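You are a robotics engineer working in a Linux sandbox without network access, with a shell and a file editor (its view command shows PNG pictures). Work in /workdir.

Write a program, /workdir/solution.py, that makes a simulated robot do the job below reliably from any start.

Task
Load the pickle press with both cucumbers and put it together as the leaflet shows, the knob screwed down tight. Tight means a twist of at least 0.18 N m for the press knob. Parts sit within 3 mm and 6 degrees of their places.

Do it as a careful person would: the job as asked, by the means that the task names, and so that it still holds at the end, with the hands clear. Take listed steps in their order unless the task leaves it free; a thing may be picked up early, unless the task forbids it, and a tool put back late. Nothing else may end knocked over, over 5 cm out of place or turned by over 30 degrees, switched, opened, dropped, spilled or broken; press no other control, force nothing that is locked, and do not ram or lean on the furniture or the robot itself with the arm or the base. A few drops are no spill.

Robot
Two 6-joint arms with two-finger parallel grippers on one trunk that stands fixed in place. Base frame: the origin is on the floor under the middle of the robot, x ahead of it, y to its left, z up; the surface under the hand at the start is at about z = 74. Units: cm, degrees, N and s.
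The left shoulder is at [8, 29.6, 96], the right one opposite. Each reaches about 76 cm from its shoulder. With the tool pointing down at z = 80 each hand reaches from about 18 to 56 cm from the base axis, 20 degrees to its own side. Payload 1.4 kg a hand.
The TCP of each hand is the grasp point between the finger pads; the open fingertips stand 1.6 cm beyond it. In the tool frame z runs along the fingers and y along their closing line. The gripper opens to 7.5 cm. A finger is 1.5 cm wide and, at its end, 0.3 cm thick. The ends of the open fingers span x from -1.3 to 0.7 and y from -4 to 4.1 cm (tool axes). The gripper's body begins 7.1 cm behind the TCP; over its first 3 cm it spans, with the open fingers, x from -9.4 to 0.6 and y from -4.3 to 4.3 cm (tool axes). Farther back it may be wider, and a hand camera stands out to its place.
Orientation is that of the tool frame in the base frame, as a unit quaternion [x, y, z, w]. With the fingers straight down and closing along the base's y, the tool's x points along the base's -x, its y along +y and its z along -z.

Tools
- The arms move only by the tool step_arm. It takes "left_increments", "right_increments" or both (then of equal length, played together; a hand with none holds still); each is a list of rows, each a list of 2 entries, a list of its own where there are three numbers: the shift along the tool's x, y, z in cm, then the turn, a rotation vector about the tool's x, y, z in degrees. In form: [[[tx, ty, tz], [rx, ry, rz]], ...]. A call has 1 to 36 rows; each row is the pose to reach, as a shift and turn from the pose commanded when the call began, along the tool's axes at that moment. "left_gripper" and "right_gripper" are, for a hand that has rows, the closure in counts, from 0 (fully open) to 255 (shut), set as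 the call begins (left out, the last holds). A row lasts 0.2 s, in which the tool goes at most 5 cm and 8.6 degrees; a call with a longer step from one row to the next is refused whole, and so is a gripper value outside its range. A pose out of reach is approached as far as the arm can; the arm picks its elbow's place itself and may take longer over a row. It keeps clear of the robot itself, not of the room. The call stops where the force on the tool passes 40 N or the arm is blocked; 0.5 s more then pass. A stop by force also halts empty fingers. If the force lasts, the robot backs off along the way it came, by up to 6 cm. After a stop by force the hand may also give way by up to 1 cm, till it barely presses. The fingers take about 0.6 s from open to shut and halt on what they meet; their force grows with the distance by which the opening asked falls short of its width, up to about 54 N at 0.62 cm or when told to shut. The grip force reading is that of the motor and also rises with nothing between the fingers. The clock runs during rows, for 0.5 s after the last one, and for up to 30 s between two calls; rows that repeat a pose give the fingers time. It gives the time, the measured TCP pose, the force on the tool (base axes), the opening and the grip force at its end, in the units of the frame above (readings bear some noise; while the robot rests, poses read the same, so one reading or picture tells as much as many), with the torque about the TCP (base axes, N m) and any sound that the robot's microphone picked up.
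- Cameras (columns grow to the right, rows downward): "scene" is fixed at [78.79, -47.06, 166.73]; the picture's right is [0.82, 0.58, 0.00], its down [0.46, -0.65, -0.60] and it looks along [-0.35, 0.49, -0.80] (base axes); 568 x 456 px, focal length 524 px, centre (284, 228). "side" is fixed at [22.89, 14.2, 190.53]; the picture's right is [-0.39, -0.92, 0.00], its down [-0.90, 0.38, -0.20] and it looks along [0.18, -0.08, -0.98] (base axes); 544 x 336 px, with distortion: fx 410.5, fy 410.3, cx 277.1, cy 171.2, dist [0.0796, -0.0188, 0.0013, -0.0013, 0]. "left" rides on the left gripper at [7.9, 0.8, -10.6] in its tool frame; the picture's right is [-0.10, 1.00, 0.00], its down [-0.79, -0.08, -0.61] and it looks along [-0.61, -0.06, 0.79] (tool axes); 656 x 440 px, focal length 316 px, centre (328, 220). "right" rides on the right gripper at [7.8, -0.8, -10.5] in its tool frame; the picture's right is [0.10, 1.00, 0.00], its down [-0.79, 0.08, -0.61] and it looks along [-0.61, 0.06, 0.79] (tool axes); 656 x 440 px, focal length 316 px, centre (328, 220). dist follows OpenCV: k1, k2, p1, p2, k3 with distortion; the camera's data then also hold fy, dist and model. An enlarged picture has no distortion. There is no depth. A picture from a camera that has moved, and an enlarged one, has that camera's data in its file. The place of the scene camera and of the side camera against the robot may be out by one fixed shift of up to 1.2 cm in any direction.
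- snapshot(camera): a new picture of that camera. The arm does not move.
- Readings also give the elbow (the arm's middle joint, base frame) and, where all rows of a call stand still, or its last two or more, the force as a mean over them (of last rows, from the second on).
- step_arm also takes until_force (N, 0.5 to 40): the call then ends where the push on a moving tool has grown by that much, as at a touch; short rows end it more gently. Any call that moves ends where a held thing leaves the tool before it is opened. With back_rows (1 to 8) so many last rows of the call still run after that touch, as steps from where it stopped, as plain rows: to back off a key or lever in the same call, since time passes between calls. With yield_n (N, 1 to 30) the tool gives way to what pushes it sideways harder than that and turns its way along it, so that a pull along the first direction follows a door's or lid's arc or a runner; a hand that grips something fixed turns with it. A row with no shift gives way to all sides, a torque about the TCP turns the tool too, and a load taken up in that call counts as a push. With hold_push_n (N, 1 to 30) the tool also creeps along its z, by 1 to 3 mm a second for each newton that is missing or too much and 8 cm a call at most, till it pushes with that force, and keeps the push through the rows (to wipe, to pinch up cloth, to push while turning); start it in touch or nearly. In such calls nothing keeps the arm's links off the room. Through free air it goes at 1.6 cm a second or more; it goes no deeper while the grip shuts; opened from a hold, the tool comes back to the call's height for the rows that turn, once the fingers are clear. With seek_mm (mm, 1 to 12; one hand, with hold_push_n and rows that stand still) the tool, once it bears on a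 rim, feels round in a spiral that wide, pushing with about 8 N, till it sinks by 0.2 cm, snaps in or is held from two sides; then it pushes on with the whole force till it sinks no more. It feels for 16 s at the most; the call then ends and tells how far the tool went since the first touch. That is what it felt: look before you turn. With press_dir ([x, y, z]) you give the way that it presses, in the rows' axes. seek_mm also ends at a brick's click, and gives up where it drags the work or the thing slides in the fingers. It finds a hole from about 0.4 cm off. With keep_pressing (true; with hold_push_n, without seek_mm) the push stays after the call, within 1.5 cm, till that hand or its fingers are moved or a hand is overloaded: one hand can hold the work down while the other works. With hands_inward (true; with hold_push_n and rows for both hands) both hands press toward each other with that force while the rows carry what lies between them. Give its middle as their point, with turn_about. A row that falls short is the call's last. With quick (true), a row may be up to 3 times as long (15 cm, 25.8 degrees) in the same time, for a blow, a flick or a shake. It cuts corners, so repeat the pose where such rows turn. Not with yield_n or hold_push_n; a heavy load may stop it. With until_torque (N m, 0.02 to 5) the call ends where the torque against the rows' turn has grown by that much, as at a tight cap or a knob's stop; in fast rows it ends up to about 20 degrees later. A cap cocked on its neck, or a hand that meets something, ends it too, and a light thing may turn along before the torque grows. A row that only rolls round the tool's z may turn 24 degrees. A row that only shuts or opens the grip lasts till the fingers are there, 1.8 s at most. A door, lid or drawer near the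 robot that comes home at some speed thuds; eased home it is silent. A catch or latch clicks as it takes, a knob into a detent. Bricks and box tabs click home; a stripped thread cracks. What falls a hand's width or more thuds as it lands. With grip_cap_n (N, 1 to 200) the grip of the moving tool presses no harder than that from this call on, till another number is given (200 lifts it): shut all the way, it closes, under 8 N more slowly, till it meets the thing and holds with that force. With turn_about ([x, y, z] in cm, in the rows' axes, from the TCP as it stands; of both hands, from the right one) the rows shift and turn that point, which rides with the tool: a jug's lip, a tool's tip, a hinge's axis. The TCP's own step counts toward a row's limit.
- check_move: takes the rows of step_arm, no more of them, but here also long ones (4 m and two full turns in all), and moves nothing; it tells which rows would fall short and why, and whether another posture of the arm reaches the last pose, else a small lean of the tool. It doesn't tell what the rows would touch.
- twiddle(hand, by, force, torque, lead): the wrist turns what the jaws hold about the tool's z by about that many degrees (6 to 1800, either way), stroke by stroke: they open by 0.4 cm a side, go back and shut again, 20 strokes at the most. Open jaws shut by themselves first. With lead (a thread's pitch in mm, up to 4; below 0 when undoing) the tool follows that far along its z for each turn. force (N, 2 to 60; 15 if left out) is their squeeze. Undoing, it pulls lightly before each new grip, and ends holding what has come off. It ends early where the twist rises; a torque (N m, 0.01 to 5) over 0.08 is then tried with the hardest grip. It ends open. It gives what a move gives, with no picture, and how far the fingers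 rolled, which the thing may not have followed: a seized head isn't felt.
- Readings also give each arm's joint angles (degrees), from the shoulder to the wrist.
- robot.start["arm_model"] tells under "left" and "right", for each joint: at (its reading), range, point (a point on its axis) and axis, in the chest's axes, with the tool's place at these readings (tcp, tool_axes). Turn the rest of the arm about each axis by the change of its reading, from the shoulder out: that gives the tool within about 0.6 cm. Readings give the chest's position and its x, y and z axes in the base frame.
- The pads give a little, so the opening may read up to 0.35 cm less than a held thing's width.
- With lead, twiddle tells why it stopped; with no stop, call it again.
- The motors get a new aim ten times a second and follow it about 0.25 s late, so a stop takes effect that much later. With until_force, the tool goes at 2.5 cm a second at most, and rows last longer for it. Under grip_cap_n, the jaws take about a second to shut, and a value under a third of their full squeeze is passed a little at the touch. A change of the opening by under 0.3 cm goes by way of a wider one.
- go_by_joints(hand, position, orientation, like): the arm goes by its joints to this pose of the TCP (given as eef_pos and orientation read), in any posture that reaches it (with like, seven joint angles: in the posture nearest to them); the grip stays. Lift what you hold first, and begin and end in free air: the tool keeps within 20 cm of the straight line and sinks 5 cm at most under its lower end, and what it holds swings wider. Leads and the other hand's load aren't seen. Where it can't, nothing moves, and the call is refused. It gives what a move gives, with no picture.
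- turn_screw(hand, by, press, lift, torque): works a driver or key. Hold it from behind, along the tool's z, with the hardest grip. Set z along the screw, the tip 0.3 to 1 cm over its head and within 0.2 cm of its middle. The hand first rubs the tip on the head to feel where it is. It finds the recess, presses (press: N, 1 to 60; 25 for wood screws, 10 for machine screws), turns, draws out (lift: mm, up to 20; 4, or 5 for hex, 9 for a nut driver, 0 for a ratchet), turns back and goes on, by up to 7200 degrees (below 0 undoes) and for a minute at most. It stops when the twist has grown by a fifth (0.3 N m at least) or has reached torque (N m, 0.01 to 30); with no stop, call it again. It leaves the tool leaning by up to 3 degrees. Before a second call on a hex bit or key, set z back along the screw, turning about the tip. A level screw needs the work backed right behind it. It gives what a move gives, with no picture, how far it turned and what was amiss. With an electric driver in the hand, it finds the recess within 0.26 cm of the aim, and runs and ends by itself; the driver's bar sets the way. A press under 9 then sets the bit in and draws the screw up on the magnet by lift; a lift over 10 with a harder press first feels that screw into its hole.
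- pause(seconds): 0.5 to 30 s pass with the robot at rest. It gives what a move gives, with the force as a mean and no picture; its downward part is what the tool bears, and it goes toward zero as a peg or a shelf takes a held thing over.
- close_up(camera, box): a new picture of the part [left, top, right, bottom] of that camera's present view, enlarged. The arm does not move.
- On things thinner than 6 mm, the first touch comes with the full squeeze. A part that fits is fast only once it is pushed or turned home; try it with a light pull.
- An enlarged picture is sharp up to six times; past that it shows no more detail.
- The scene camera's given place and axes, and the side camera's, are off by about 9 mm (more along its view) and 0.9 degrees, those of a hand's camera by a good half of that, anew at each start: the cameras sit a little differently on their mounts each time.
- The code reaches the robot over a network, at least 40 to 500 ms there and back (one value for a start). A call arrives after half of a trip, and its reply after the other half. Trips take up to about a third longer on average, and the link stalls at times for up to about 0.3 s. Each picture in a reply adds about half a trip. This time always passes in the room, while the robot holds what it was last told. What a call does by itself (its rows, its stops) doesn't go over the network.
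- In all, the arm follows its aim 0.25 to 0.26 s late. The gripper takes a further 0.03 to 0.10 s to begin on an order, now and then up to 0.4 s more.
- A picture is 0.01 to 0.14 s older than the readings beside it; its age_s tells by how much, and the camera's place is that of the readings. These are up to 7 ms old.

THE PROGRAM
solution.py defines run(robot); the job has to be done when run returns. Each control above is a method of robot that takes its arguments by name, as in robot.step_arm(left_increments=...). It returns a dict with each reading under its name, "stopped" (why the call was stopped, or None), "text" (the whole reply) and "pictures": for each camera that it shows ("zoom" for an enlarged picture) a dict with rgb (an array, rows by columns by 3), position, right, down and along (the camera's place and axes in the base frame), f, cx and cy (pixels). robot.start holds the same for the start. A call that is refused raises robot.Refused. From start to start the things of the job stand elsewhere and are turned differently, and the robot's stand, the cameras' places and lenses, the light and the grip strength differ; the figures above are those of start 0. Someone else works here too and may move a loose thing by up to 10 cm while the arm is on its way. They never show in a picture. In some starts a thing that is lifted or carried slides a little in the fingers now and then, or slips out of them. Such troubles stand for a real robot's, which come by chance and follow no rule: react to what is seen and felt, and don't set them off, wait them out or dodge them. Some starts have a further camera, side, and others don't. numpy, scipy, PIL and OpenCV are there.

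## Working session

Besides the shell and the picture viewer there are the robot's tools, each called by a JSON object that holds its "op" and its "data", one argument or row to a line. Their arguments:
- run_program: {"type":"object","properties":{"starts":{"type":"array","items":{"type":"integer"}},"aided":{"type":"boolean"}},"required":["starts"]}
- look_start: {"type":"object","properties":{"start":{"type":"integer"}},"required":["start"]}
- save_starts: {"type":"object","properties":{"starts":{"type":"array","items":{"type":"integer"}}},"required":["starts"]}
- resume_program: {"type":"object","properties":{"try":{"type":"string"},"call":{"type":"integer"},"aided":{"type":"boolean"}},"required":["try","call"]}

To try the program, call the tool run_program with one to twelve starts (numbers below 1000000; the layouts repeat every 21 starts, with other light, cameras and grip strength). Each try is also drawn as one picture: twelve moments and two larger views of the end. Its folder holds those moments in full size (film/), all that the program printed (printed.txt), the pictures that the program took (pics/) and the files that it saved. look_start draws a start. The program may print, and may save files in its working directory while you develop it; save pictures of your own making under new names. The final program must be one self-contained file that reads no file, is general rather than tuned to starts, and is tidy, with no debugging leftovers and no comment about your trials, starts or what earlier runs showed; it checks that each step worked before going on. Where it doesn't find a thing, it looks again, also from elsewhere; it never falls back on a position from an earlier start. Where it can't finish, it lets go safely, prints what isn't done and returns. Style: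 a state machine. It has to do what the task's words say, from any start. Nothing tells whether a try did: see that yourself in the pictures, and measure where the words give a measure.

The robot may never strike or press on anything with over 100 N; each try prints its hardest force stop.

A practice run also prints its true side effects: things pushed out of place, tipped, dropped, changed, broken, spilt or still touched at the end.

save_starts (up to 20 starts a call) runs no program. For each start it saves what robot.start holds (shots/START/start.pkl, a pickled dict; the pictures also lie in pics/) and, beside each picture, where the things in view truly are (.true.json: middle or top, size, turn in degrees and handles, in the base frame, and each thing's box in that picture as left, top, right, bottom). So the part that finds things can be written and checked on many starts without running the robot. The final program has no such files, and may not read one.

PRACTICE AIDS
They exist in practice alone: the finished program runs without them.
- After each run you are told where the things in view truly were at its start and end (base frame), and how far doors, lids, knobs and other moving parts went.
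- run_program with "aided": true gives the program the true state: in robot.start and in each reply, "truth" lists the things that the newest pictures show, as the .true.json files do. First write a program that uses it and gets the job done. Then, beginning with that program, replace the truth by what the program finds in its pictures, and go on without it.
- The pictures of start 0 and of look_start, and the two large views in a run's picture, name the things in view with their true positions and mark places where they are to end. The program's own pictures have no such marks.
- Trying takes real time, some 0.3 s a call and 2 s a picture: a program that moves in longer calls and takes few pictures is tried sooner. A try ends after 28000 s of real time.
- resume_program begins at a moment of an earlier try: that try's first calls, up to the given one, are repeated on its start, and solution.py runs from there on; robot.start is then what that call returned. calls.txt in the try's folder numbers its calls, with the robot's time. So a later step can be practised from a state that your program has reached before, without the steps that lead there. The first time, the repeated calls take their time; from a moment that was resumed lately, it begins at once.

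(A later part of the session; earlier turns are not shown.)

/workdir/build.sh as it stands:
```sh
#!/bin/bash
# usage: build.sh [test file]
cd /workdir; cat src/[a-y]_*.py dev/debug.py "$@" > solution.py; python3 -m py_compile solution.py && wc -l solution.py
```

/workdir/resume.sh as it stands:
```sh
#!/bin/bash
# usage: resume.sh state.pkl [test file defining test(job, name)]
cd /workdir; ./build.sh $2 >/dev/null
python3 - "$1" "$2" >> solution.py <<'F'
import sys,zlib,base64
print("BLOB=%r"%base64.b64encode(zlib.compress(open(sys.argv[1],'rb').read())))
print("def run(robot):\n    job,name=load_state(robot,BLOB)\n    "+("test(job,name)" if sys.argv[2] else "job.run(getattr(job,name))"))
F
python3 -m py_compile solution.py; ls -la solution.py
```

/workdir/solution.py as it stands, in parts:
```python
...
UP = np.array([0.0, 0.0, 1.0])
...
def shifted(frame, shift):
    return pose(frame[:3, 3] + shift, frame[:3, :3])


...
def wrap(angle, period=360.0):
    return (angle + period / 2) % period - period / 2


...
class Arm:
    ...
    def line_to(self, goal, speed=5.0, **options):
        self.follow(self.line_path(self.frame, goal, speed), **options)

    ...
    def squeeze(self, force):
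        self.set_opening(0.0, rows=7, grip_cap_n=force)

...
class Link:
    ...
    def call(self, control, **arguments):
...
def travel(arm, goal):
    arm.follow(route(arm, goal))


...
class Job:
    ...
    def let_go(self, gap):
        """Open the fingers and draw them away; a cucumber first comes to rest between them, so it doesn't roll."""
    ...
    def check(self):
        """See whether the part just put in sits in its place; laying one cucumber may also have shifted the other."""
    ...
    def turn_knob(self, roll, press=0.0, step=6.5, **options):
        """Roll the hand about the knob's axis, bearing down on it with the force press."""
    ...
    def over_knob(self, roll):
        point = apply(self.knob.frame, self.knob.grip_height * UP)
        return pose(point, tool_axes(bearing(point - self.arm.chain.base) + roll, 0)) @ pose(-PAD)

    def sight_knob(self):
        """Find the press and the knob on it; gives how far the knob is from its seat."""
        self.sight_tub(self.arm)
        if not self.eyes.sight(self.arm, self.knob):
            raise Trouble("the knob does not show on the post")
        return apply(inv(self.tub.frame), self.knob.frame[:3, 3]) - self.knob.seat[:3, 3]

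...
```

{"op": "run_program", "data": {
  "starts": [20,66,67,68,69,70,71,72,73,74,75,76]
}}

```text
start 20: the program ran to its end; ended at 974 s after 471 calls; force stops 0; side effects: none; picture: runs/040_start20/film.png
truly, at the start (base frame, cm): pickle tub middle [53.8, 14.8, 79.0], turned -96.0 degrees; cucumber middle [52.2, 51.3, 75.7], turned 4.0 degrees; cucumber middle [51.4, 45.5, 75.7], turned 4.0 degrees; press plate middle [52.6, 35.6, 75.8], turned 4.0 degrees; press sleeve middle [45.4, -17.2, 75.8], turned 46.0 degrees; press lid middle [54.5, -5.1, 75.5], turned 0.0 degrees; press knob middle [34.9, -2.4, 75.6], turned -117.0 degrees; cucumber tray middle [52.2, 41.5, 74.6], turned -86.0 degrees
truly, at the end (base frame, cm): pickle tub middle [32.1, 14.4, 79.0], turned -99.0 degrees; cucumber middle [35.4, 14.0, 75.7], turned -99.0 degrees; cucumber middle [28.8, 15.0, 75.7], turned -100.0 degrees; press plate middle [32.1, 14.4, 78.3], turned -99.0 degrees; press sleeve middle [32.2, 14.4, 81.1], turned 86.0 degrees; press lid middle [32.2, 14.5, 80.5], turned 81.0 degrees; press knob middle [32.1, 14.4, 84.2], turned 164.0 degrees; cucumber tray middle [52.2, 41.5, 74.6], turned -86.0 degrees
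done: the press is loaded and screwed tight

start 66: the program ran to its end; ended at 942 s after 448 calls; force stops 0; side effects: none; picture: runs/040_start66/film.png
truly, at the start (base frame, cm): pickle tub middle [53.0, 6.4, 79.0], turned -98.0 degrees; cucumber middle [54.9, 42.0, 75.7], turned -3.0 degrees; cucumber middle [53.5, 36.4, 75.7], turned -3.0 degrees; press plate middle [53.6, 26.3, 75.8], turned -3.0 degrees; press sleeve middle [54.0, -30.4, 75.8], turned -113.0 degrees; press lid middle [54.5, -15.1, 75.5], turned 0.0 degrees; press knob middle [38.2, -4.0, 75.6], turned -122.0 degrees; oak tray middle [54.5, -19.7, 74.6], turned -90.0 degrees; cucumber tray middle [53.9, 32.3, 74.6], turned -93.0 degrees
truly, at the end (base frame, cm): pickle tub middle [32.2, 12.9, 79.0], turned -104.0 degrees; cucumber middle [35.3, 12.0, 75.7], turned -104.0 degrees; cucumber middle [29.1, 13.6, 75.7], turned -102.0 degrees; press plate middle [32.2, 12.9, 78.3], turned -104.0 degrees; press sleeve middle [32.2, 12.8, 81.1], turned -58.0 degrees; press lid middle [32.3, 12.8, 80.5], turned 76.0 degrees; press knob middle [32.2, 12.9, 84.2], turned -80.0 degrees; cucumber tray middle [53.9, 32.2, 74.6], turned -93.0 degrees; oak tray middle [54.5, -19.7, 74.6], turned -90.0 degrees
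done: the press is loaded and screwed tight

start 67: the program ran to its end; ended at 1099 s after 488 calls; force stops 0; side effects: none; picture: runs/040_start67/film.png
truly, at the start (base frame, cm): pickle tub middle [55.5, 1.5, 79.0], turned -83.0 degrees; cucumber middle [52.8, 39.5, 75.7], turned -8.0 degrees; cucumber middle [50.8, 34.0, 75.7], turned -8.0 degrees; press plate middle [50.0, 24.0, 75.8], turned -8.0 degrees; press sleeve middle [44.5, -29.1, 75.8], turned -62.0 degrees; press lid middle [52.2, -19.0, 75.5], turned 1.0 degrees; press knob middle [39.9, -5.7, 75.6], turned 147.0 degrees; cucumber tray middle [50.8, 29.9, 74.6], turned -98.0 degrees; oak tray middle [52.3, -23.6, 74.6], turned -89.0 degrees
truly, at the end (base frame, cm): pickle tub middle [32.0, 9.7, 79.0], turned -92.0 degrees; cucumber middle [28.8, 9.8, 75.7], turned -93.0 degrees; cucumber middle [35.2, 9.4, 75.7], turned -93.0 degrees; press plate middle [32.0, 9.7, 78.3], turned -92.0 degrees; press sleeve middle [32.1, 9.7, 81.1], turned -8.0 degrees; press lid middle [32.0, 9.7, 80.5], turned 88.0 degrees; press knob middle [32.0, 9.7, 84.2], turned -154.0 degrees; cucumber tray middle [50.9, 29.9, 74.6], turned -98.0 degrees; oak tray middle [52.3, -23.6, 74.6], turned -89.0 degrees
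done: the press is loaded and screwed tight

start 68: the program ran to its end; ended at 941 s after 473 calls; force stops 0; side effects: none; picture: runs/040_start68/film.png
truly, at the start (base frame, cm): pickle tub middle [40.1, 20.7, 79.0], turned 18.0 degrees; cucumber middle [48.4, 56.1, 75.7], turned -5.0 degrees; cucumber middle [46.8, 50.5, 75.7], turned -5.0 degrees; press plate middle [46.6, 40.5, 75.8], turned -5.0 degrees; press sleeve middle [55.7, 18.1, 75.4], turned 73.0 degrees; press lid middle [48.9, 1.3, 75.5], turned 0.0 degrees; press knob middle [67.0, -9.9, 75.6], turned 120.0 degrees; cucumber tray middle [47.0, 46.5, 74.6], turned -95.0 degrees; oak tray middle [48.9, -3.3, 74.6], turned -90.0 degrees
truly, at the end (base frame, cm): pickle tub middle [39.9, 20.9, 79.0], turned 11.0 degrees; cucumber middle [40.6, 17.7, 75.7], turned 11.0 degrees; cucumber middle [39.2, 24.0, 75.7], turned 11.0 degrees; press plate middle [39.8, 20.9, 78.3], turned 11.0 degrees; press sleeve middle [39.8, 20.9, 81.1], turned 67.0 degrees; press lid middle [39.9, 21.0, 80.5], turned 11.0 degrees; press knob middle [39.9, 20.9, 84.2], turned -141.0 degrees; cucumber tray middle [47.0, 46.5, 74.6], turned -95.0 degrees
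done: the press is loaded and screwed tight

start 69: the program ran to its end; ended at 1216 s after 523 calls; force stops 0; side effects: none; picture: runs/040_start69/film.png
truly, at the start (base frame, cm): pickle tub middle [45.0, 20.3, 79.0], turned 4.0 degrees; cucumber middle [48.7, 56.3, 75.7], turned -2.0 degrees; cucumber middle [47.3, 50.6, 75.7], turned -2.0 degrees; press plate middle [47.5, 40.6, 75.8], turned -2.0 degrees; press sleeve middle [27.2, 0.3, 75.4], turned 107.0 degrees; press lid middle [49.5, -0.1, 75.5], turned 0.0 degrees; press knob middle [44.6, -24.6, 75.6], turned -122.0 degrees; cucumber tray middle [47.7, 46.6, 74.6], turned -92.0 degrees
truly, at the end (base frame, cm): pickle tub middle [44.7, 20.5, 79.0], turned 2.0 degrees; cucumber middle [44.8, 17.2, 75.7], turned 3.0 degrees; cucumber middle [44.6, 23.8, 75.7], turned 3.0 degrees; press plate middle [44.7, 20.6, 78.3], turned 2.0 degrees; press sleeve middle [44.6, 20.6, 81.1], turned 166.0 degrees; press lid middle [44.7, 20.5, 80.5], turned 2.0 degrees; press knob middle [44.7, 20.5, 84.2], turned -59.0 degrees; cucumber tray middle [47.7, 46.5, 74.6], turned -92.0 degrees
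done: the press is loaded and screwed tight

start 70: the program ran to its end; ended at 1107 s after 512 calls; force stops 0; side effects: none; picture: runs/040_start70/film.png
truly, at the start (base frame, cm): pickle tub middle [52.2, 11.1, 79.0], turned -83.0 degrees; cucumber middle [53.7, 46.4, 75.7], turned 3.0 degrees; cucumber middle [52.8, 40.6, 75.7], turned 3.0 degrees; press plate middle [54.0, 30.6, 75.8], turned 3.0 degrees; press sleeve middle [38.1, 2.8, 75.4], turned 77.0 degrees; press lid middle [54.5, -10.1, 75.5], turned 0.0 degrees; press knob middle [59.1, -33.4, 75.6], turned 129.0 degrees; cucumber tray middle [53.7, 36.6, 74.6], turned -87.0 degrees; oak tray middle [54.5, -14.7, 74.6], turned -90.0 degrees
truly, at the end (base frame, cm): pickle tub middle [27.0, -2.6, 79.0], turned -92.0 degrees; cucumber middle [23.7, -2.4, 75.7], turned -92.0 degrees; cucumber middle [30.3, -2.7, 75.7], turned -92.0 degrees; press plate middle [27.0, -2.5, 78.3], turned -92.0 degrees; press sleeve middle [27.0, -2.6, 81.1], turned 30.0 degrees; press lid middle [27.0, -2.6, 80.5], turned 88.0 degrees; press knob middle [27.0, -2.6, 84.2], turned 119.0 degrees; cucumber tray middle [53.7, 36.6, 74.6], turned -87.0 degrees
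done: the press is loaded and screwed tight

start 71: the program ran to its end; ended at 1030 s after 454 calls; force stops 0; side effects: none; picture: runs/040_start71/film.png
truly, at the start (base frame, cm): pickle tub middle [45.4, 16.2, 79.0], turned 166.0 degrees; cucumber middle [45.6, 51.7, 75.7], turned 10.0 degrees; cucumber middle [45.4, 45.8, 75.7], turned 10.0 degrees; press plate middle [47.7, 36.0, 75.8], turned 10.0 degrees; press sleeve middle [47.2, -30.3, 75.4], turned 138.0 degrees; press lid middle [49.5, -5.1, 75.5], turned 0.0 degrees; press knob middle [55.2, -17.8, 76.0], turned 131.0 degrees; cucumber tray middle [46.7, 42.0, 74.6], turned -80.0 degrees
truly, at the end (base frame, cm): pickle tub middle [45.4, 16.5, 79.0], turned 164.0 degrees; cucumber middle [44.6, 13.4, 75.7], turned -15.0 degrees; cucumber middle [46.2, 19.6, 75.7], turned -16.0 degrees; press plate middle [45.4, 16.5, 78.3], turned -15.0 degrees; press sleeve middle [45.4, 16.5, 81.1], turned -131.0 degrees; press lid middle [45.4, 16.5, 80.5], turned -16.0 degrees; press knob middle [45.4, 16.5, 84.2], turned 177.0 degrees; cucumber tray middle [46.7, 41.9, 74.6], turned -80.0 degrees
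done: the press is loaded and screwed tight

start 72: the program ran to its end; ended at 1107 s after 492 calls; force stops 0; side effects: none; picture: runs/040_start72/film.png
truly, at the start (base frame, cm): pickle tub middle [49.6, 20.4, 79.0], turned -93.0 degrees; cucumber middle [53.2, 56.4, 75.7], turned -5.0 degrees; cucumber middle [51.5, 50.8, 75.7], turned -5.0 degrees; press plate middle [51.2, 40.8, 75.8], turned -5.0 degrees; press sleeve middle [52.2, -23.2, 75.4], turned 39.0 degrees; press lid middle [54.5, -0.1, 75.5], turned 0.0 degrees; press knob middle [63.8, -11.9, 76.0], turned 164.0 degrees; cucumber tray middle [51.8, 46.8, 74.6], turned -95.0 degrees
truly, at the end (base frame, cm): pickle tub middle [32.0, -0.7, 79.0], turned -96.0 degrees; cucumber middle [29.0, -0.4, 75.7], turned -97.0 degrees; cucumber middle [35.3, -1.1, 75.7], turned -97.0 degrees; press plate middle [32.0, -0.6, 78.3], turned -96.0 degrees; press sleeve middle [32.0, -0.6, 81.1], turned 75.0 degrees; press lid middle [32.0, -0.6, 80.5], turned -96.0 degrees; press knob middle [32.0, -0.7, 84.2], turned 122.0 degrees; cucumber tray middle [51.8, 46.8, 74.6], turned -95.0 degrees
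done: the press is loaded and screwed tight

start 73: the program ran to its end; ended at 1247 s after 609 calls; force stops 0; side effects: none; picture: runs/040_start73/film.png
truly, at the start (base frame, cm): pickle tub middle [52.7, -0.2, 79.0], turned -91.0 degrees; cucumber middle [53.9, 37.4, 75.7], turned -3.0 degrees; cucumber middle [52.4, 31.8, 75.7], turned -3.0 degrees; press plate middle [52.6, 21.7, 75.8], turned -3.0 degrees; press sleeve middle [42.6, -41.6, 75.4], turned -21.0 degrees; press lid middle [52.6, -19.9, 75.5], turned 0.0 degrees; press knob middle [55.3, -41.8, 75.6], turned 130.0 degrees; cucumber tray middle [52.8, 27.7, 74.6], turned -93.0 degrees
truly, at the end (base frame, cm): pickle tub middle [31.6, 1.2, 79.0], turned -96.0 degrees; cucumber middle [28.4, 1.7, 75.7], turned -97.0 degrees; cucumber middle [34.8, 0.9, 75.7], turned -97.0 degrees; press plate middle [31.6, 1.2, 78.3], turned -97.0 degrees; press sleeve middle [31.6, 1.2, 81.1], turned 37.0 degrees; press lid middle [31.6, 1.2, 80.5], turned 84.0 degrees; press knob middle [31.6, 1.2, 84.2], turned 117.0 degrees; cucumber tray middle [52.8, 27.7, 74.6], turned -93.0 degrees; oak tray middle [52.7, -24.5, 74.6], turned -90.0 degrees
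trouble: it slipped out of the left hand
trouble: it slipped out of the left hand
done: the press is loaded and screwed tight

start 74: the program ran to its end; ended at 979 s after 490 calls; force stops 0; side effects: none; picture: runs/040_start74/film.png
truly, at the start (base frame, cm): pickle tub middle [60.4, -5.3, 79.0], turned -94.0 degrees; cucumber middle [57.0, 33.1, 75.7], turned -4.0 degrees; cucumber middle [55.5, 27.5, 75.7], turned -4.0 degrees; press plate middle [55.4, 17.4, 75.8], turned -4.0 degrees; press sleeve middle [37.6, -31.2, 75.4], turned -174.0 degrees; press lid middle [59.5, -25.1, 75.5], turned 0.0 degrees; press knob middle [44.4, -11.3, 75.6], turned 69.0 degrees; oak tray middle [59.5, -29.7, 74.6], turned -90.0 degrees; cucumber tray middle [55.8, 23.4, 74.6], turned -94.0 degrees
truly, at the end (base frame, cm): pickle tub middle [31.6, -0.8, 79.0], turned -100.0 degrees; cucumber middle [28.4, -0.3, 75.7], turned -100.0 degrees; cucumber middle [34.8, -1.5, 75.7], turned -99.0 degrees; press plate middle [31.6, -0.9, 78.3], turned -100.0 degrees; press sleeve middle [31.7, -0.8, 81.1], turned -121.0 degrees; press lid middle [31.7, -0.8, 80.5], turned 80.0 degrees; press knob middle [31.6, -0.8, 84.2], turned 60.0 degrees; oak tray middle [59.5, -29.7, 74.6], turned -90.0 degrees; cucumber tray middle [55.8, 23.4, 74.6], turned -94.0 degrees
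done: the press is loaded and screwed tight

start 75: the program ran to its end; ended at 1161 s after 488 calls; force stops 0; side effects: none; picture: runs/040_start75/film.png
truly, at the start (base frame, cm): pickle tub middle [41.3, 20.4, 79.0], turned -1.0 degrees; cucumber middle [48.9, 53.1, 75.7], turned -11.0 degrees; cucumber middle [46.6, 47.8, 75.7], turned -11.0 degrees; press plate middle [45.2, 37.8, 75.8], turned -11.0 degrees; press sleeve middle [53.6, 7.9, 75.4], turned 104.0 degrees; press lid middle [49.5, -5.1, 75.5], turned 0.0 degrees; press knob middle [46.2, -31.1, 75.6], turned 177.0 degrees; cucumber tray middle [46.3, 43.7, 74.6], turned -101.0 degrees; oak tray middle [49.5, -9.7, 74.6], turned -90.0 degrees
truly, at the end (base frame, cm): pickle tub middle [41.6, 20.5, 79.0], turned -2.0 degrees; cucumber middle [41.5, 17.2, 75.7], turned -2.0 degrees; cucumber middle [41.7, 23.9, 75.7], turned -2.0 degrees; press plate middle [41.5, 20.5, 78.3], turned -2.0 degrees; press sleeve middle [41.5, 20.6, 81.1], turned 101.0 degrees; press lid middle [41.6, 20.5, 80.5], turned -2.0 degrees; press knob middle [41.6, 20.5, 84.2], turned -109.0 degrees; cucumber tray middle [46.3, 43.4, 74.6], turned -101.0 degrees
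trouble: it slipped out of the left hand
done: the press is loaded and screwed tight

start 76: the program ran to its end; ended at 930 s after 461 calls; force stops 0; side effects: none; picture: runs/040_start76/film.png
truly, at the start (base frame, cm): pickle tub middle [43.9, 17.7, 79.0], turned -8.0 degrees; cucumber middle [50.1, 50.9, 75.7], turned 0.0 degrees; cucumber middle [48.9, 45.2, 75.7], turned 0.0 degrees; press plate middle [49.5, 35.2, 75.8], turned 0.0 degrees; press sleeve middle [50.7, -15.4, 75.8], turned 79.0 degrees; press lid middle [49.0, -2.5, 75.5], turned -2.0 degrees; press knob middle [50.7, -25.0, 75.6], turned -13.0 degrees; cucumber tray middle [49.5, 41.2, 74.6], turned -90.0 degrees; oak tray middle [48.9, -7.1, 74.6], turned -92.0 degrees; pickle press leaflet middle [73.8, 14.3, 87.3], turned -89.0 degrees
truly, at the end (base frame, cm): pickle tub middle [44.2, 18.1, 79.0], turned -10.0 degrees; cucumber middle [43.7, 14.9, 75.7], turned -9.0 degrees; cucumber middle [44.7, 21.3, 75.7], turned -9.0 degrees; press plate middle [44.3, 18.1, 78.3], turned -10.0 degrees; press sleeve middle [44.2, 18.2, 81.1], turned -166.0 degrees; press lid middle [44.3, 18.2, 80.5], turned -10.0 degrees; press knob middle [44.2, 18.1, 84.2], turned 56.0 degrees; cucumber tray middle [49.5, 41.2, 74.6], turned -90.0 degrees
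done: the press is loaded and screwed tight
```

```bash
cd /workdir && cp solution.py tmp/final_040.py && cat > dev/ends.py <<'F'
import sys,numpy as np
for l in sys.stdin:
    v=[float(x) for x in l.split()]
    if not v: continue
    s,t,a=int(v[0]),np.array(v[1:3]),np.radians(v[3]); R=np.array([[np.cos(a),np.sin(a)],[-np.sin(a),np.cos(a)]])
    o=[R@(np.array(v[i:i+2])-t) for i in (4,6)]
    print(s,[round(float(np.hypot(p[0],abs(p[1])-3.2)),2) for p in o])
F
./py dev/ends.py <<'F'
20 32.1 14.4 -99 35.4 14.0 28.8 15.0
66 32.2 12.9 -104 35.3 12.0 29.1 13.6
67 32.0 9.7 -92 28.8 9.8 35.2 9.4
68 39.9 20.9 11 40.6 17.7 39.2 24.0
69 44.7 20.5 2 44.8 17.2 44.6 23.8
70 27.0 -2.6 -92 23.7 -2.4 30.3 -2.7
71 45.4 16.5 164 44.6 13.4 46.2 19.6
72 32.0 -0.7 -96 29.0 -0.4 35.3 -1.1
73 31.6 1.2 -96 28.4 1.7 34.8 0.9
74 31.6 -0.8 -100 28.4 -0.3 34.8 -1.5
75 41.6 20.5 -2 41.5 17.2 41.7 23.9
76 44.2 18.1 -10 43.7 14.9 44.7 21.3
F
cat > tmp/t_undo.py <<'F'
def test(job, name):
    arm = job.arm
    job.tub.contents["knob"] = job.knob
    job.check()
    for sign in (-1, 1):
        travel(arm, shifted(job.over_knob(0), 3 * UP))
        job.sight_knob()
        arm.line_to(job.over_knob(-sign * 30), 3.0)
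        out = []
        for r in (-20, -10, 0):
            job.turn_knob(sign * r); out.append(arm.torque[2])
        print("free", sign, out)
        job.sight_knob(); arm.line_to(job.over_knob(0), 1.0)
        arm.squeeze(40)
        out = []
        for r in range(3, 40, 3):
            job.turn_knob(sign * r, 15.0, 1.5)
            tw = arm.torque[2]
            job.link.call("snapshot", camera=arm.side)
            T = DEV["truth"]
            out.append((float(tw), int(wrap(T["knob"]["yaw"] - T["tub"]["yaw"])), int(T["tub"]["yaw"])))
            if sign < 0 and abs(tw) > 0.33: break
        print("turn", sign, out)
        job.let_go(1.2)
        job.check()
F
./resume.sh runs/035_start55/s0444_check.pkl tmp/t_undo.py
```

```text
20 [0.17, 0.17]
66 [0.13, 0.07]
67 [0.01, 0.19]
68 [0.11, 0.1]
69 [0.1, 0.1]
70 [0.13, 0.1]
71 [0.09, 0.09]
72 [0.19, 0.13]
73 [0.17, 0.04]
74 [0.07, 0.15]
75 [0.1, 0.2]
76 [0.07, 0.07]
-rw-r--r-- 1 agent agent 142551 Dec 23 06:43 solution.py
```

View /workdir/runs/040_start20/film.png

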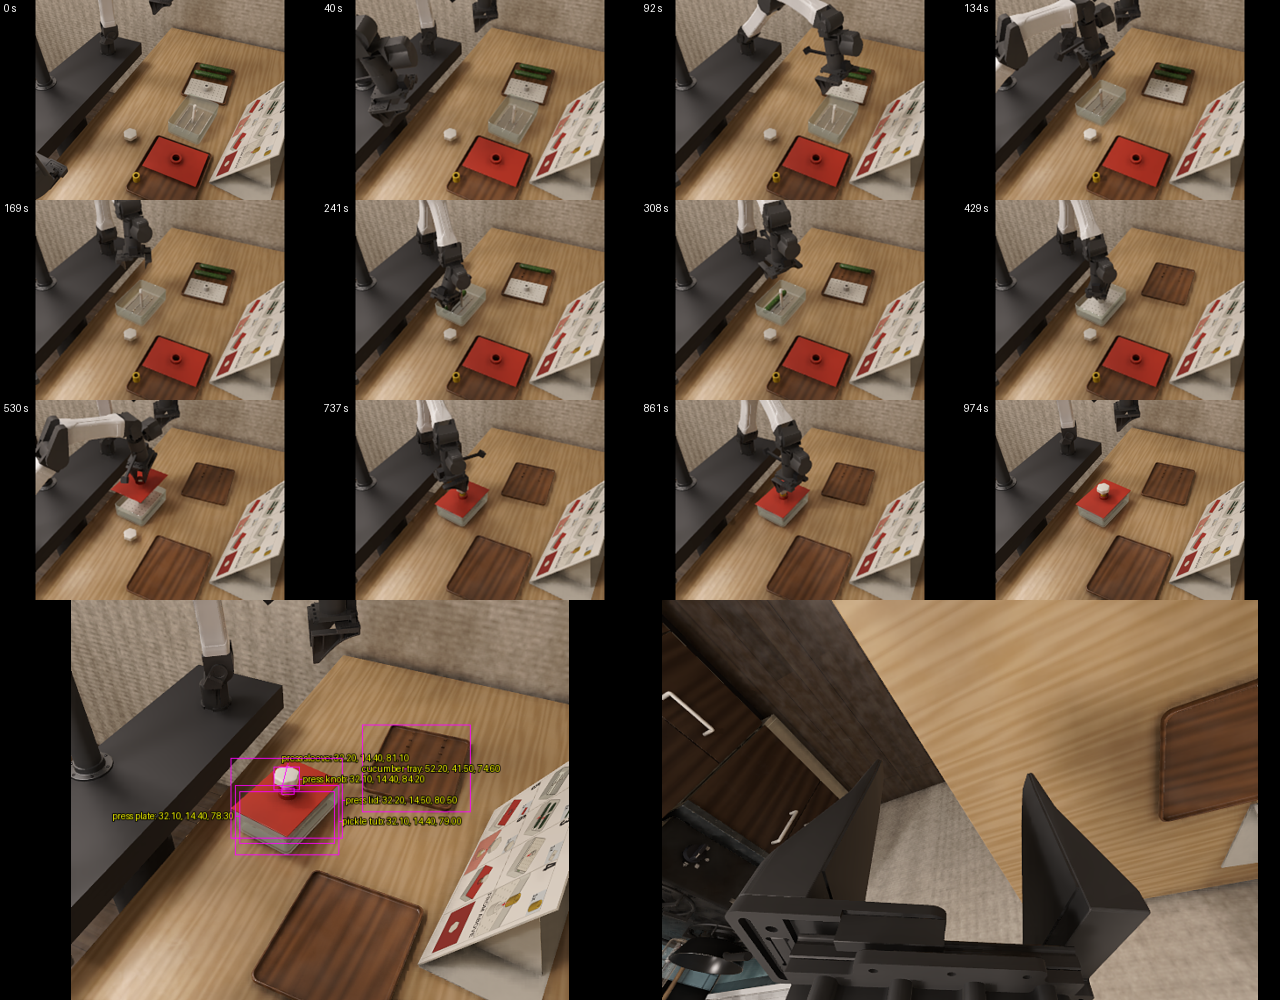

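{"op": "resume_program", "data": {
  "try": "035_start55",
  "call": 444,
  "aided": true
}}

```text
start 55: the program ran to its end; ended at 1030 s after 72 calls; force stops 0; side effects: none; picture: runs/041_start55/film.png
truly, at the start (base frame, cm): pickle tub middle [43.9, 17.7, 79.0], turned -8.0 degrees; cucumber middle [50.1, 50.9, 75.7], turned 0.0 degrees; cucumber middle [48.9, 45.2, 75.7], turned 0.0 degrees; press plate middle [49.5, 35.2, 75.8], turned 0.0 degrees; press sleeve middle [50.7, -15.4, 75.8], turned 79.0 degrees; press lid middle [49.0, -2.5, 75.5], turned -2.0 degrees; press knob middle [50.7, -24.9, 75.6], turned -13.0 degrees; oak tray middle [48.9, -7.1, 74.6], turned -92.0 degrees; cucumber tray middle [49.5, 41.2, 74.6], turned -90.0 degrees; pickle press leaflet middle [73.8, 14.4, 87.3], turned -89.0 degrees
truly, at the end (base frame, cm): pickle tub middle [44.0, 18.1, 79.0], turned -9.0 degrees; cucumber middle [43.6, 14.8, 75.7], turned -9.0 degrees; cucumber middle [44.6, 21.3, 75.7], turned -9.0 degrees; press plate middle [44.0, 18.1, 78.3], turned -9.0 degrees; press sleeve middle [44.0, 18.1, 81.1], turned 146.0 degrees; press lid middle [44.0, 18.1, 80.5], turned -9.0 degrees; press knob middle [44.0, 18.1, 84.2], turned 94.0 degrees; cucumber tray middle [49.5, 41.2, 74.6], turned -90.0 degrees; oak tray middle [48.9, -7.1, 74.6], turned -92.0 degrees; pickle press leaflet middle [73.8, 14.4, 87.3], turned -89.0 degrees
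free -1 [np.float64(0.01), np.float64(0.04), np.float64(0.07)]
turn -1 [(0.4, 64, -9)]
free 1 [np.float64(-0.05), np.float64(-0.06), np.float64(-0.05)]
turn 1 [(-0.37, 65, -9), (-0.32, 68, -9), (-0.37, 71, -9), (-0.29, 74, -9), (-0.23, 78, -9), (-0.18, 81, -9), (-0.2, 84, -9), (-0.18, 87, -9), (-0.18, 90, -9), (-0.14, 93, -9), (-0.17, 97, -9), (-0.14, 99, -9), (-0.1, 103, -9)]
```

```bash
cd /workdir && ./build.sh; python3 -c "print([(s,s%21) for s in range(5012,5024)])"; du -sh runs; df -h . | tail -1
```

```text
2404 solution.py
[(5012, 14), (5013, 15), (5014, 16), (5015, 17), (5016, 18), (5017, 19), (5018, 20), (5019, 0), (5020, 1), (5021, 2), (5022, 3), (5023, 4)]
7.2G	runs
/dev/vda        252G  8.8G   73G  11% /
```

{"op": "run_program", "data": {
  "starts": [5012,5013,5014,5015,5016,5017,5018,5019,5020,5021,5022,5023],
  "aided": true
}}

```text
start 5012: the program ran to its end; ended at 992 s after 456 calls; force stops 0; side effects: none; picture: runs/042_start5012/film.png
truly, at the start (base frame, cm): pickle tub middle [54.2, 5.8, 79.0], turned -96.0 degrees; cucumber middle [54.2, 42.1, 75.7], turned 14.0 degrees; cucumber middle [54.4, 36.3, 75.7], turned 14.0 degrees; press plate middle [57.5, 26.7, 75.8], turned 14.0 degrees; press sleeve middle [54.8, -37.9, 75.4], turned 76.0 degrees; press lid middle [56.5, -19.5, 75.5], turned 84.0 degrees; press knob middle [74.6, -37.8, 75.6], turned -11.0 degrees; cucumber tray middle [56.0, 32.6, 74.6], turned -76.0 degrees
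truly, at the end (base frame, cm): pickle tub middle [31.8, 1.1, 79.0], turned -100.0 degrees; cucumber middle [35.0, 0.5, 75.7], turned -102.0 degrees; cucumber middle [28.6, 1.5, 75.7], turned -100.0 degrees; press plate middle [31.8, 1.1, 78.3], turned -100.0 degrees; press sleeve middle [31.8, 1.1, 81.1], turned 136.0 degrees; press lid middle [31.8, 1.0, 80.5], turned 80.0 degrees; press knob middle [31.8, 1.1, 84.2], turned 1.0 degrees; cucumber tray middle [56.0, 32.5, 74.6], turned -76.0 degrees
done: the press is loaded and screwed tight

start 5013: the program ran to its end; ended at 1094 s after 507 calls; force stops 0; side effects: none; picture: runs/042_start5013/film.png
truly, at the start (base frame, cm): pickle tub middle [56.0, 5.4, 79.0], turned -100.0 degrees; cucumber middle [57.3, 41.0, 75.7], turned 4.0 degrees; cucumber middle [56.5, 35.2, 75.7], turned 4.0 degrees; press plate middle [57.7, 25.2, 75.8], turned 4.0 degrees; press sleeve middle [53.8, -29.9, 75.8], turned 58.0 degrees; press lid middle [59.5, -15.1, 75.5], turned 0.0 degrees; press knob middle [37.0, -12.5, 75.6], turned -154.0 degrees; oak tray middle [59.5, -19.7, 74.6], turned -90.0 degrees; cucumber tray middle [57.3, 31.2, 74.6], turned -86.0 degrees
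truly, at the end (base frame, cm): pickle tub middle [29.7, 5.6, 79.0], turned -106.0 degrees; cucumber middle [32.8, 4.5, 75.7], turned -106.0 degrees; cucumber middle [26.6, 6.3, 75.7], turned -106.0 degrees; press plate middle [29.7, 5.6, 78.3], turned -106.0 degrees; press sleeve middle [29.7, 5.6, 81.1], turned 104.0 degrees; press lid middle [29.8, 5.5, 80.5], turned 74.0 degrees; press knob middle [29.7, 5.6, 84.2], turned -166.0 degrees; cucumber tray middle [57.3, 31.3, 74.6], turned -87.0 degrees
trouble: it slipped out of the left hand
done: the press is loaded and screwed tight

start 5014: the program ran to its end; ended at 999 s after 508 calls; force stops 0; side effects: none; picture: runs/042_start5014/film.png
truly, at the start (base frame, cm): pickle tub middle [54.0, 5.2, 79.0], turned -85.0 degrees; cucumber middle [52.7, 41.7, 75.7], turned -3.0 degrees; cucumber middle [51.3, 36.0, 75.7], turned -3.0 degrees; press plate middle [51.4, 26.0, 75.8], turned -3.0 degrees; press sleeve middle [40.9, -32.9, 75.4], turned -40.0 degrees; press lid middle [54.5, -15.1, 75.5], turned 0.0 degrees; press knob middle [53.7, -40.8, 75.6], turned -78.0 degrees; oak tray middle [54.5, -19.7, 74.6], turned -90.0 degrees; cucumber tray middle [51.7, 32.0, 74.6], turned -93.0 degrees
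truly, at the end (base frame, cm): pickle tub middle [32.4, 0.3, 79.0], turned -86.0 degrees; cucumber middle [29.2, 0.0, 75.7], turned -86.0 degrees; cucumber middle [35.6, 0.7, 75.7], turned -86.0 degrees; press plate middle [32.4, 0.3, 78.3], turned -86.0 degrees; press sleeve middle [32.4, 0.3, 81.1], turned 20.0 degrees; press lid middle [32.4, 0.3, 80.5], turned 94.0 degrees; press knob middle [32.4, 0.3, 84.2], turned -55.0 degrees; cucumber tray middle [51.7, 32.0, 74.6], turned -93.0 degrees; oak tray middle [54.5, -19.7, 74.6], turned -90.0 degrees
trouble: the sleeve is not where it was
done: the press is loaded and screwed tight

start 5015: the program ran to its end; ended at 981 s after 488 calls; force stops 0; side effects: none; picture: runs/042_start5015/film.png
truly, at the start (base frame, cm): pickle tub middle [56.3, 0.1, 79.0], turned -179.0 degrees; cucumber middle [54.7, 37.6, 75.7], turned 0.0 degrees; cucumber middle [53.5, 31.9, 75.7], turned 0.0 degrees; press plate middle [54.1, 21.8, 75.8], turned 0.0 degrees; press sleeve middle [55.4, -31.6, 75.8], turned 23.0 degrees; press lid middle [54.5, -20.1, 75.5], turned 0.0 degrees; press knob middle [38.5, -14.1, 75.6], turned -178.0 degrees; cucumber tray middle [54.1, 27.8, 74.6], turned -90.0 degrees
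truly, at the end (base frame, cm): pickle tub middle [31.9, -0.1, 79.0], turned -179.0 degrees; cucumber middle [32.0, -3.3, 75.7], turned 0.0 degrees; cucumber middle [31.8, 3.0, 75.7], turned 1.0 degrees; press plate middle [31.9, -0.2, 78.3], turned 0.0 degrees; press sleeve middle [31.8, -0.1, 81.1], turned 73.0 degrees; press lid middle [31.9, -0.1, 80.5], turned 1.0 degrees; press knob middle [31.9, -0.1, 84.2], turned -174.0 degrees; cucumber tray middle [54.1, 27.8, 74.6], turned -90.0 degrees; oak tray middle [54.5, -24.7, 74.6], turned -90.0 degrees
done: the press is loaded and screwed tight

start 5016: the program ran to its end; ended at 993 s after 498 calls; force stops 0; side effects: none; picture: runs/042_start5016/film.png
truly, at the start (base frame, cm): pickle tub middle [54.7, 11.5, 79.0], turned 4.0 degrees; cucumber middle [51.6, 45.0, 75.7], turned 0.0 degrees; cucumber middle [50.3, 39.3, 75.7], turned 0.0 degrees; press plate middle [50.9, 29.3, 75.8], turned 0.0 degrees; press sleeve middle [34.9, -10.1, 75.4], turned 179.0 degrees; press lid middle [54.5, -10.1, 75.5], turned 0.0 degrees; press knob middle [67.2, -30.7, 75.6], turned -22.0 degrees; cucumber tray middle [50.9, 35.3, 74.6], turned -90.0 degrees
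truly, at the end (base frame, cm): pickle tub middle [31.3, 1.1, 79.0], turned 0.0 degrees; cucumber middle [31.3, -2.1, 75.7], turned 0.0 degrees; cucumber middle [31.3, 4.2, 75.7], turned 0.0 degrees; press plate middle [31.3, 1.1, 78.3], turned 0.0 degrees; press sleeve middle [31.2, 1.1, 81.1], turned -90.0 degrees; press lid middle [31.2, 1.1, 80.5], turned 0.0 degrees; press knob middle [31.3, 1.1, 84.2], turned 0.0 degrees; cucumber tray middle [50.9, 35.3, 74.6], turned -90.0 degrees
trouble: it slipped out of the left hand
done: the press is loaded and screwed tight

start 5017: the program ran to its end; ended at 1062 s after 487 calls; force stops 0; side effects: none; picture: runs/042_start5017/film.png
truly, at the start (base frame, cm): pickle tub middle [53.9, 10.8, 79.0], turned -86.0 degrees; cucumber middle [54.5, 45.9, 75.7], turned -3.0 degrees; cucumber middle [52.9, 40.3, 75.7], turned -3.0 degrees; press plate middle [53.0, 30.2, 75.8], turned -3.0 degrees; press sleeve middle [40.8, 17.1, 75.4], turned 15.0 degrees; press lid middle [53.3, -10.3, 75.5], turned 3.0 degrees; press knob middle [53.2, -34.0, 75.6], turned 135.0 degrees; cucumber tray middle [53.3, 36.2, 74.6], turned -93.0 degrees; oak tray middle [53.6, -14.9, 74.6], turned -87.0 degrees
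truly, at the end (base frame, cm): pickle tub middle [31.2, 2.5, 79.0], turned -100.0 degrees; cucumber middle [28.0, 3.1, 75.7], turned -100.0 degrees; cucumber middle [34.5, 2.1, 75.7], turned -99.0 degrees; press plate middle [31.2, 2.6, 78.3], turned -99.0 degrees; press sleeve middle [31.3, 2.5, 81.1], turned -25.0 degrees; press lid middle [31.3, 2.5, 80.5], turned 80.0 degrees; press knob middle [31.2, 2.5, 84.2], turned 51.0 degrees; cucumber tray middle [53.3, 36.2, 74.6], turned -93.0 degrees
done: the press is loaded and screwed tight

start 5018: the program ran to its end; ended at 1005 s after 475 calls; force stops 0; side effects: none; picture: runs/042_start5018/film.png
truly, at the start (base frame, cm): pickle tub middle [53.8, 14.8, 79.0], turned -96.0 degrees; cucumber middle [52.2, 51.3, 75.7], turned 4.0 degrees; cucumber middle [51.4, 45.5, 75.7], turned 4.0 degrees; press plate middle [52.6, 35.5, 75.8], turned 4.0 degrees; press sleeve middle [45.4, -17.2, 75.8], turned 46.0 degrees; press lid middle [54.5, -5.1, 75.5], turned 0.0 degrees; press knob middle [34.9, -2.4, 75.6], turned -117.0 degrees; oak tray middle [54.5, -9.7, 74.6], turned -90.0 degrees; cucumber tray middle [52.2, 41.5, 74.6], turned -86.0 degrees
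truly, at the end (base frame, cm): pickle tub middle [31.5, 14.3, 79.0], turned -98.0 degrees; cucumber middle [28.4, 14.7, 75.7], turned -99.0 degrees; cucumber middle [34.7, 13.9, 75.7], turned -97.0 degrees; press plate middle [31.5, 14.2, 78.3], turned -97.0 degrees; press sleeve middle [31.6, 14.2, 81.1], turned 82.0 degrees; press lid middle [31.6, 14.3, 80.5], turned 82.0 degrees; press knob middle [31.6, 14.3, 84.2], turned 163.0 degrees; cucumber tray middle [52.3, 41.4, 74.6], turned -86.0 degrees
done: the press is loaded and screwed tight

start 5019: the program ran to its end; ended at 1177 s after 545 calls; force stops 0; side effects: none; picture: runs/042_start5019/film.png
truly, at the start (base frame, cm): pickle tub middle [38.6, 17.5, 79.0], turned -178.0 degrees; cucumber middle [53.3, 56.7, 75.7], turned -7.0 degrees; cucumber middle [51.4, 51.1, 75.7], turned -7.0 degrees; press plate middle [50.7, 41.1, 75.8], turned -7.0 degrees; press sleeve middle [40.8, -20.5, 75.4], turned -26.0 degrees; press lid middle [54.5, -0.1, 75.5], turned 0.0 degrees; press knob middle [58.2, -26.1, 75.6], turned 114.0 degrees; oak tray middle [54.5, -4.7, 74.6], turned -90.0 degrees; cucumber tray middle [51.5, 47.1, 74.6], turned -97.0 degrees
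truly, at the end (base frame, cm): pickle tub middle [39.5, 18.5, 79.0], turned 176.0 degrees; cucumber middle [39.3, 15.3, 75.7], turned -4.0 degrees; cucumber middle [39.6, 21.6, 75.7], turned -3.0 degrees; press plate middle [39.4, 18.5, 78.3], turned -4.0 degrees; press sleeve middle [39.4, 18.5, 81.1], turned 4.0 degrees; press lid middle [39.5, 18.5, 80.5], turned -3.0 degrees; press knob middle [39.5, 18.5, 84.2], turned -131.0 degrees; cucumber tray middle [51.4, 47.0, 74.6], turned -97.0 degrees
trouble: it slipped out of the left hand
trouble: it slipped out of the left hand
trouble: the sleeve does not go down the post
done: the press is loaded and screwed tight

start 5020: the program ran to its end; ended at 907 s after 443 calls; force stops 0; side effects: none; picture: runs/042_start5020/film.png
truly, at the start (base frame, cm): pickle tub middle [53.4, 2.3, 79.0], turned 94.0 degrees; cucumber middle [53.6, 37.9, 75.7], turned -3.0 degrees; cucumber middle [52.2, 32.2, 75.7], turned -3.0 degrees; press plate middle [52.3, 22.2, 75.8], turned -3.0 degrees; press sleeve middle [35.6, -31.3, 75.4], turned -157.0 degrees; press lid middle [53.7, -20.1, 75.5], turned -1.0 degrees; press knob middle [44.2, -32.4, 76.0], turned -76.0 degrees; cucumber tray middle [52.6, 28.2, 74.6], turned -93.0 degrees; oak tray middle [53.6, -24.7, 74.6], turned -91.0 degrees
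truly, at the end (base frame, cm): pickle tub middle [31.7, 0.6, 79.0], turned 91.0 degrees; cucumber middle [28.5, 0.4, 75.7], turned -89.0 degrees; cucumber middle [34.8, 0.6, 75.7], turned -89.0 degrees; press plate middle [31.7, 0.6, 78.3], turned -89.0 degrees; press sleeve middle [31.7, 0.5, 81.1], turned -107.0 degrees; press lid middle [31.7, 0.5, 80.5], turned 91.0 degrees; press knob middle [31.7, 0.6, 84.2], turned -52.0 degrees; cucumber tray middle [52.6, 28.2, 74.6], turned -93.0 degrees; oak tray middle [53.6, -24.7, 74.6], turned -91.0 degrees
done: the press is loaded and screwed tight

start 5021: the program ran to its end; ended at 965 s after 493 calls; force stops 0; side effects: none; picture: runs/042_start5021/film.png
truly, at the start (base frame, cm): pickle tub middle [46.3, 19.4, 79.0], turned 4.0 degrees; cucumber middle [53.8, 53.6, 75.7], turned -13.0 degrees; cucumber middle [51.4, 48.4, 75.7], turned -13.0 degrees; press plate middle [49.6, 38.5, 75.8], turned -13.0 degrees; press sleeve middle [67.8, -20.0, 75.4], turned 2.0 degrees; press lid middle [51.5, -5.5, 75.5], turned 0.0 degrees; press knob middle [48.8, -27.2, 75.6], turned 110.0 degrees; cucumber tray middle [51.0, 44.3, 74.6], turned -103.0 degrees; oak tray middle [51.5, -10.1, 74.6], turned -90.0 degrees
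truly, at the end (base frame, cm): pickle tub middle [46.3, 19.7, 79.0], turned 4.0 degrees; cucumber middle [46.5, 16.5, 75.7], turned 3.0 degrees; cucumber middle [46.0, 23.0, 75.7], turned 3.0 degrees; press plate middle [46.3, 19.8, 78.3], turned 3.0 degrees; press sleeve middle [46.3, 19.8, 81.1], turned 134.0 degrees; press lid middle [46.3, 19.8, 80.5], turned 4.0 degrees; press knob middle [46.3, 19.7, 84.2], turned -120.0 degrees; cucumber tray middle [51.0, 44.3, 74.6], turned -103.0 degrees
done: the press is loaded and screwed tight

start 5022: the program ran to its end; ended at 919 s after 438 calls; force stops 0; side effects: none; picture: runs/042_start5022/film.png
truly, at the start (base frame, cm): pickle tub middle [53.0, 6.4, 79.0], turned -98.0 degrees; cucumber middle [55.0, 42.0, 75.7], turned -3.0 degrees; cucumber middle [53.5, 36.3, 75.7], turned -3.0 degrees; press plate middle [53.6, 26.3, 75.8], turned -3.0 degrees; press sleeve middle [54.0, -30.4, 75.8], turned -113.0 degrees; press lid middle [54.5, -15.1, 75.5], turned 0.0 degrees; press knob middle [38.2, -4.0, 75.6], turned -122.0 degrees; cucumber tray middle [53.9, 32.3, 74.6], turned -93.0 degrees
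truly, at the end (base frame, cm): pickle tub middle [31.1, 12.8, 79.0], turned -100.0 degrees; cucumber middle [34.2, 12.2, 75.7], turned -100.0 degrees; cucumber middle [27.9, 13.4, 75.7], turned -100.0 degrees; press plate middle [31.1, 12.8, 78.3], turned -99.0 degrees; press sleeve middle [31.1, 12.8, 81.1], turned -54.0 degrees; press lid middle [31.2, 12.8, 80.5], turned 80.0 degrees; press knob middle [31.1, 12.8, 84.2], turned -73.0 degrees; cucumber tray middle [53.9, 32.3, 74.6], turned -93.0 degrees; oak tray middle [54.5, -19.7, 74.6], turned -90.0 degrees
done: the press is loaded and screwed tight

start 5023: the program ran to its end; ended at 1165 s after 486 calls; force stops 0; side effects: none; picture: runs/042_start5023/film.png
truly, at the start (base frame, cm): pickle tub middle [55.5, 1.5, 79.0], turned -83.0 degrees; cucumber middle [52.8, 39.5, 75.7], turned -8.0 degrees; cucumber middle [50.8, 34.0, 75.7], turned -8.0 degrees; press plate middle [50.0, 24.0, 75.8], turned -8.0 degrees; press sleeve middle [44.5, -29.1, 75.8], turned -62.0 degrees; press lid middle [52.2, -19.0, 75.5], turned 1.0 degrees; press knob middle [39.9, -5.7, 75.6], turned 147.0 degrees; oak tray middle [52.3, -23.6, 74.6], turned -89.0 degrees; cucumber tray middle [50.8, 29.9, 74.6], turned -98.0 degrees
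truly, at the end (base frame, cm): pickle tub middle [31.7, 11.2, 79.0], turned -85.0 degrees; cucumber middle [28.5, 10.9, 75.7], turned -86.0 degrees; cucumber middle [35.0, 11.4, 75.7], turned -85.0 degrees; press plate middle [31.7, 11.2, 78.3], turned -85.0 degrees; press sleeve middle [31.7, 11.3, 81.1], turned 53.0 degrees; press lid middle [31.7, 11.2, 80.5], turned 95.0 degrees; press knob middle [31.7, 11.2, 84.2], turned -147.0 degrees; cucumber tray middle [50.8, 29.9, 74.6], turned -98.0 degrees; oak tray middle [52.3, -23.6, 74.6], turned -89.0 degrees
done: the press is loaded and screwed tight
```

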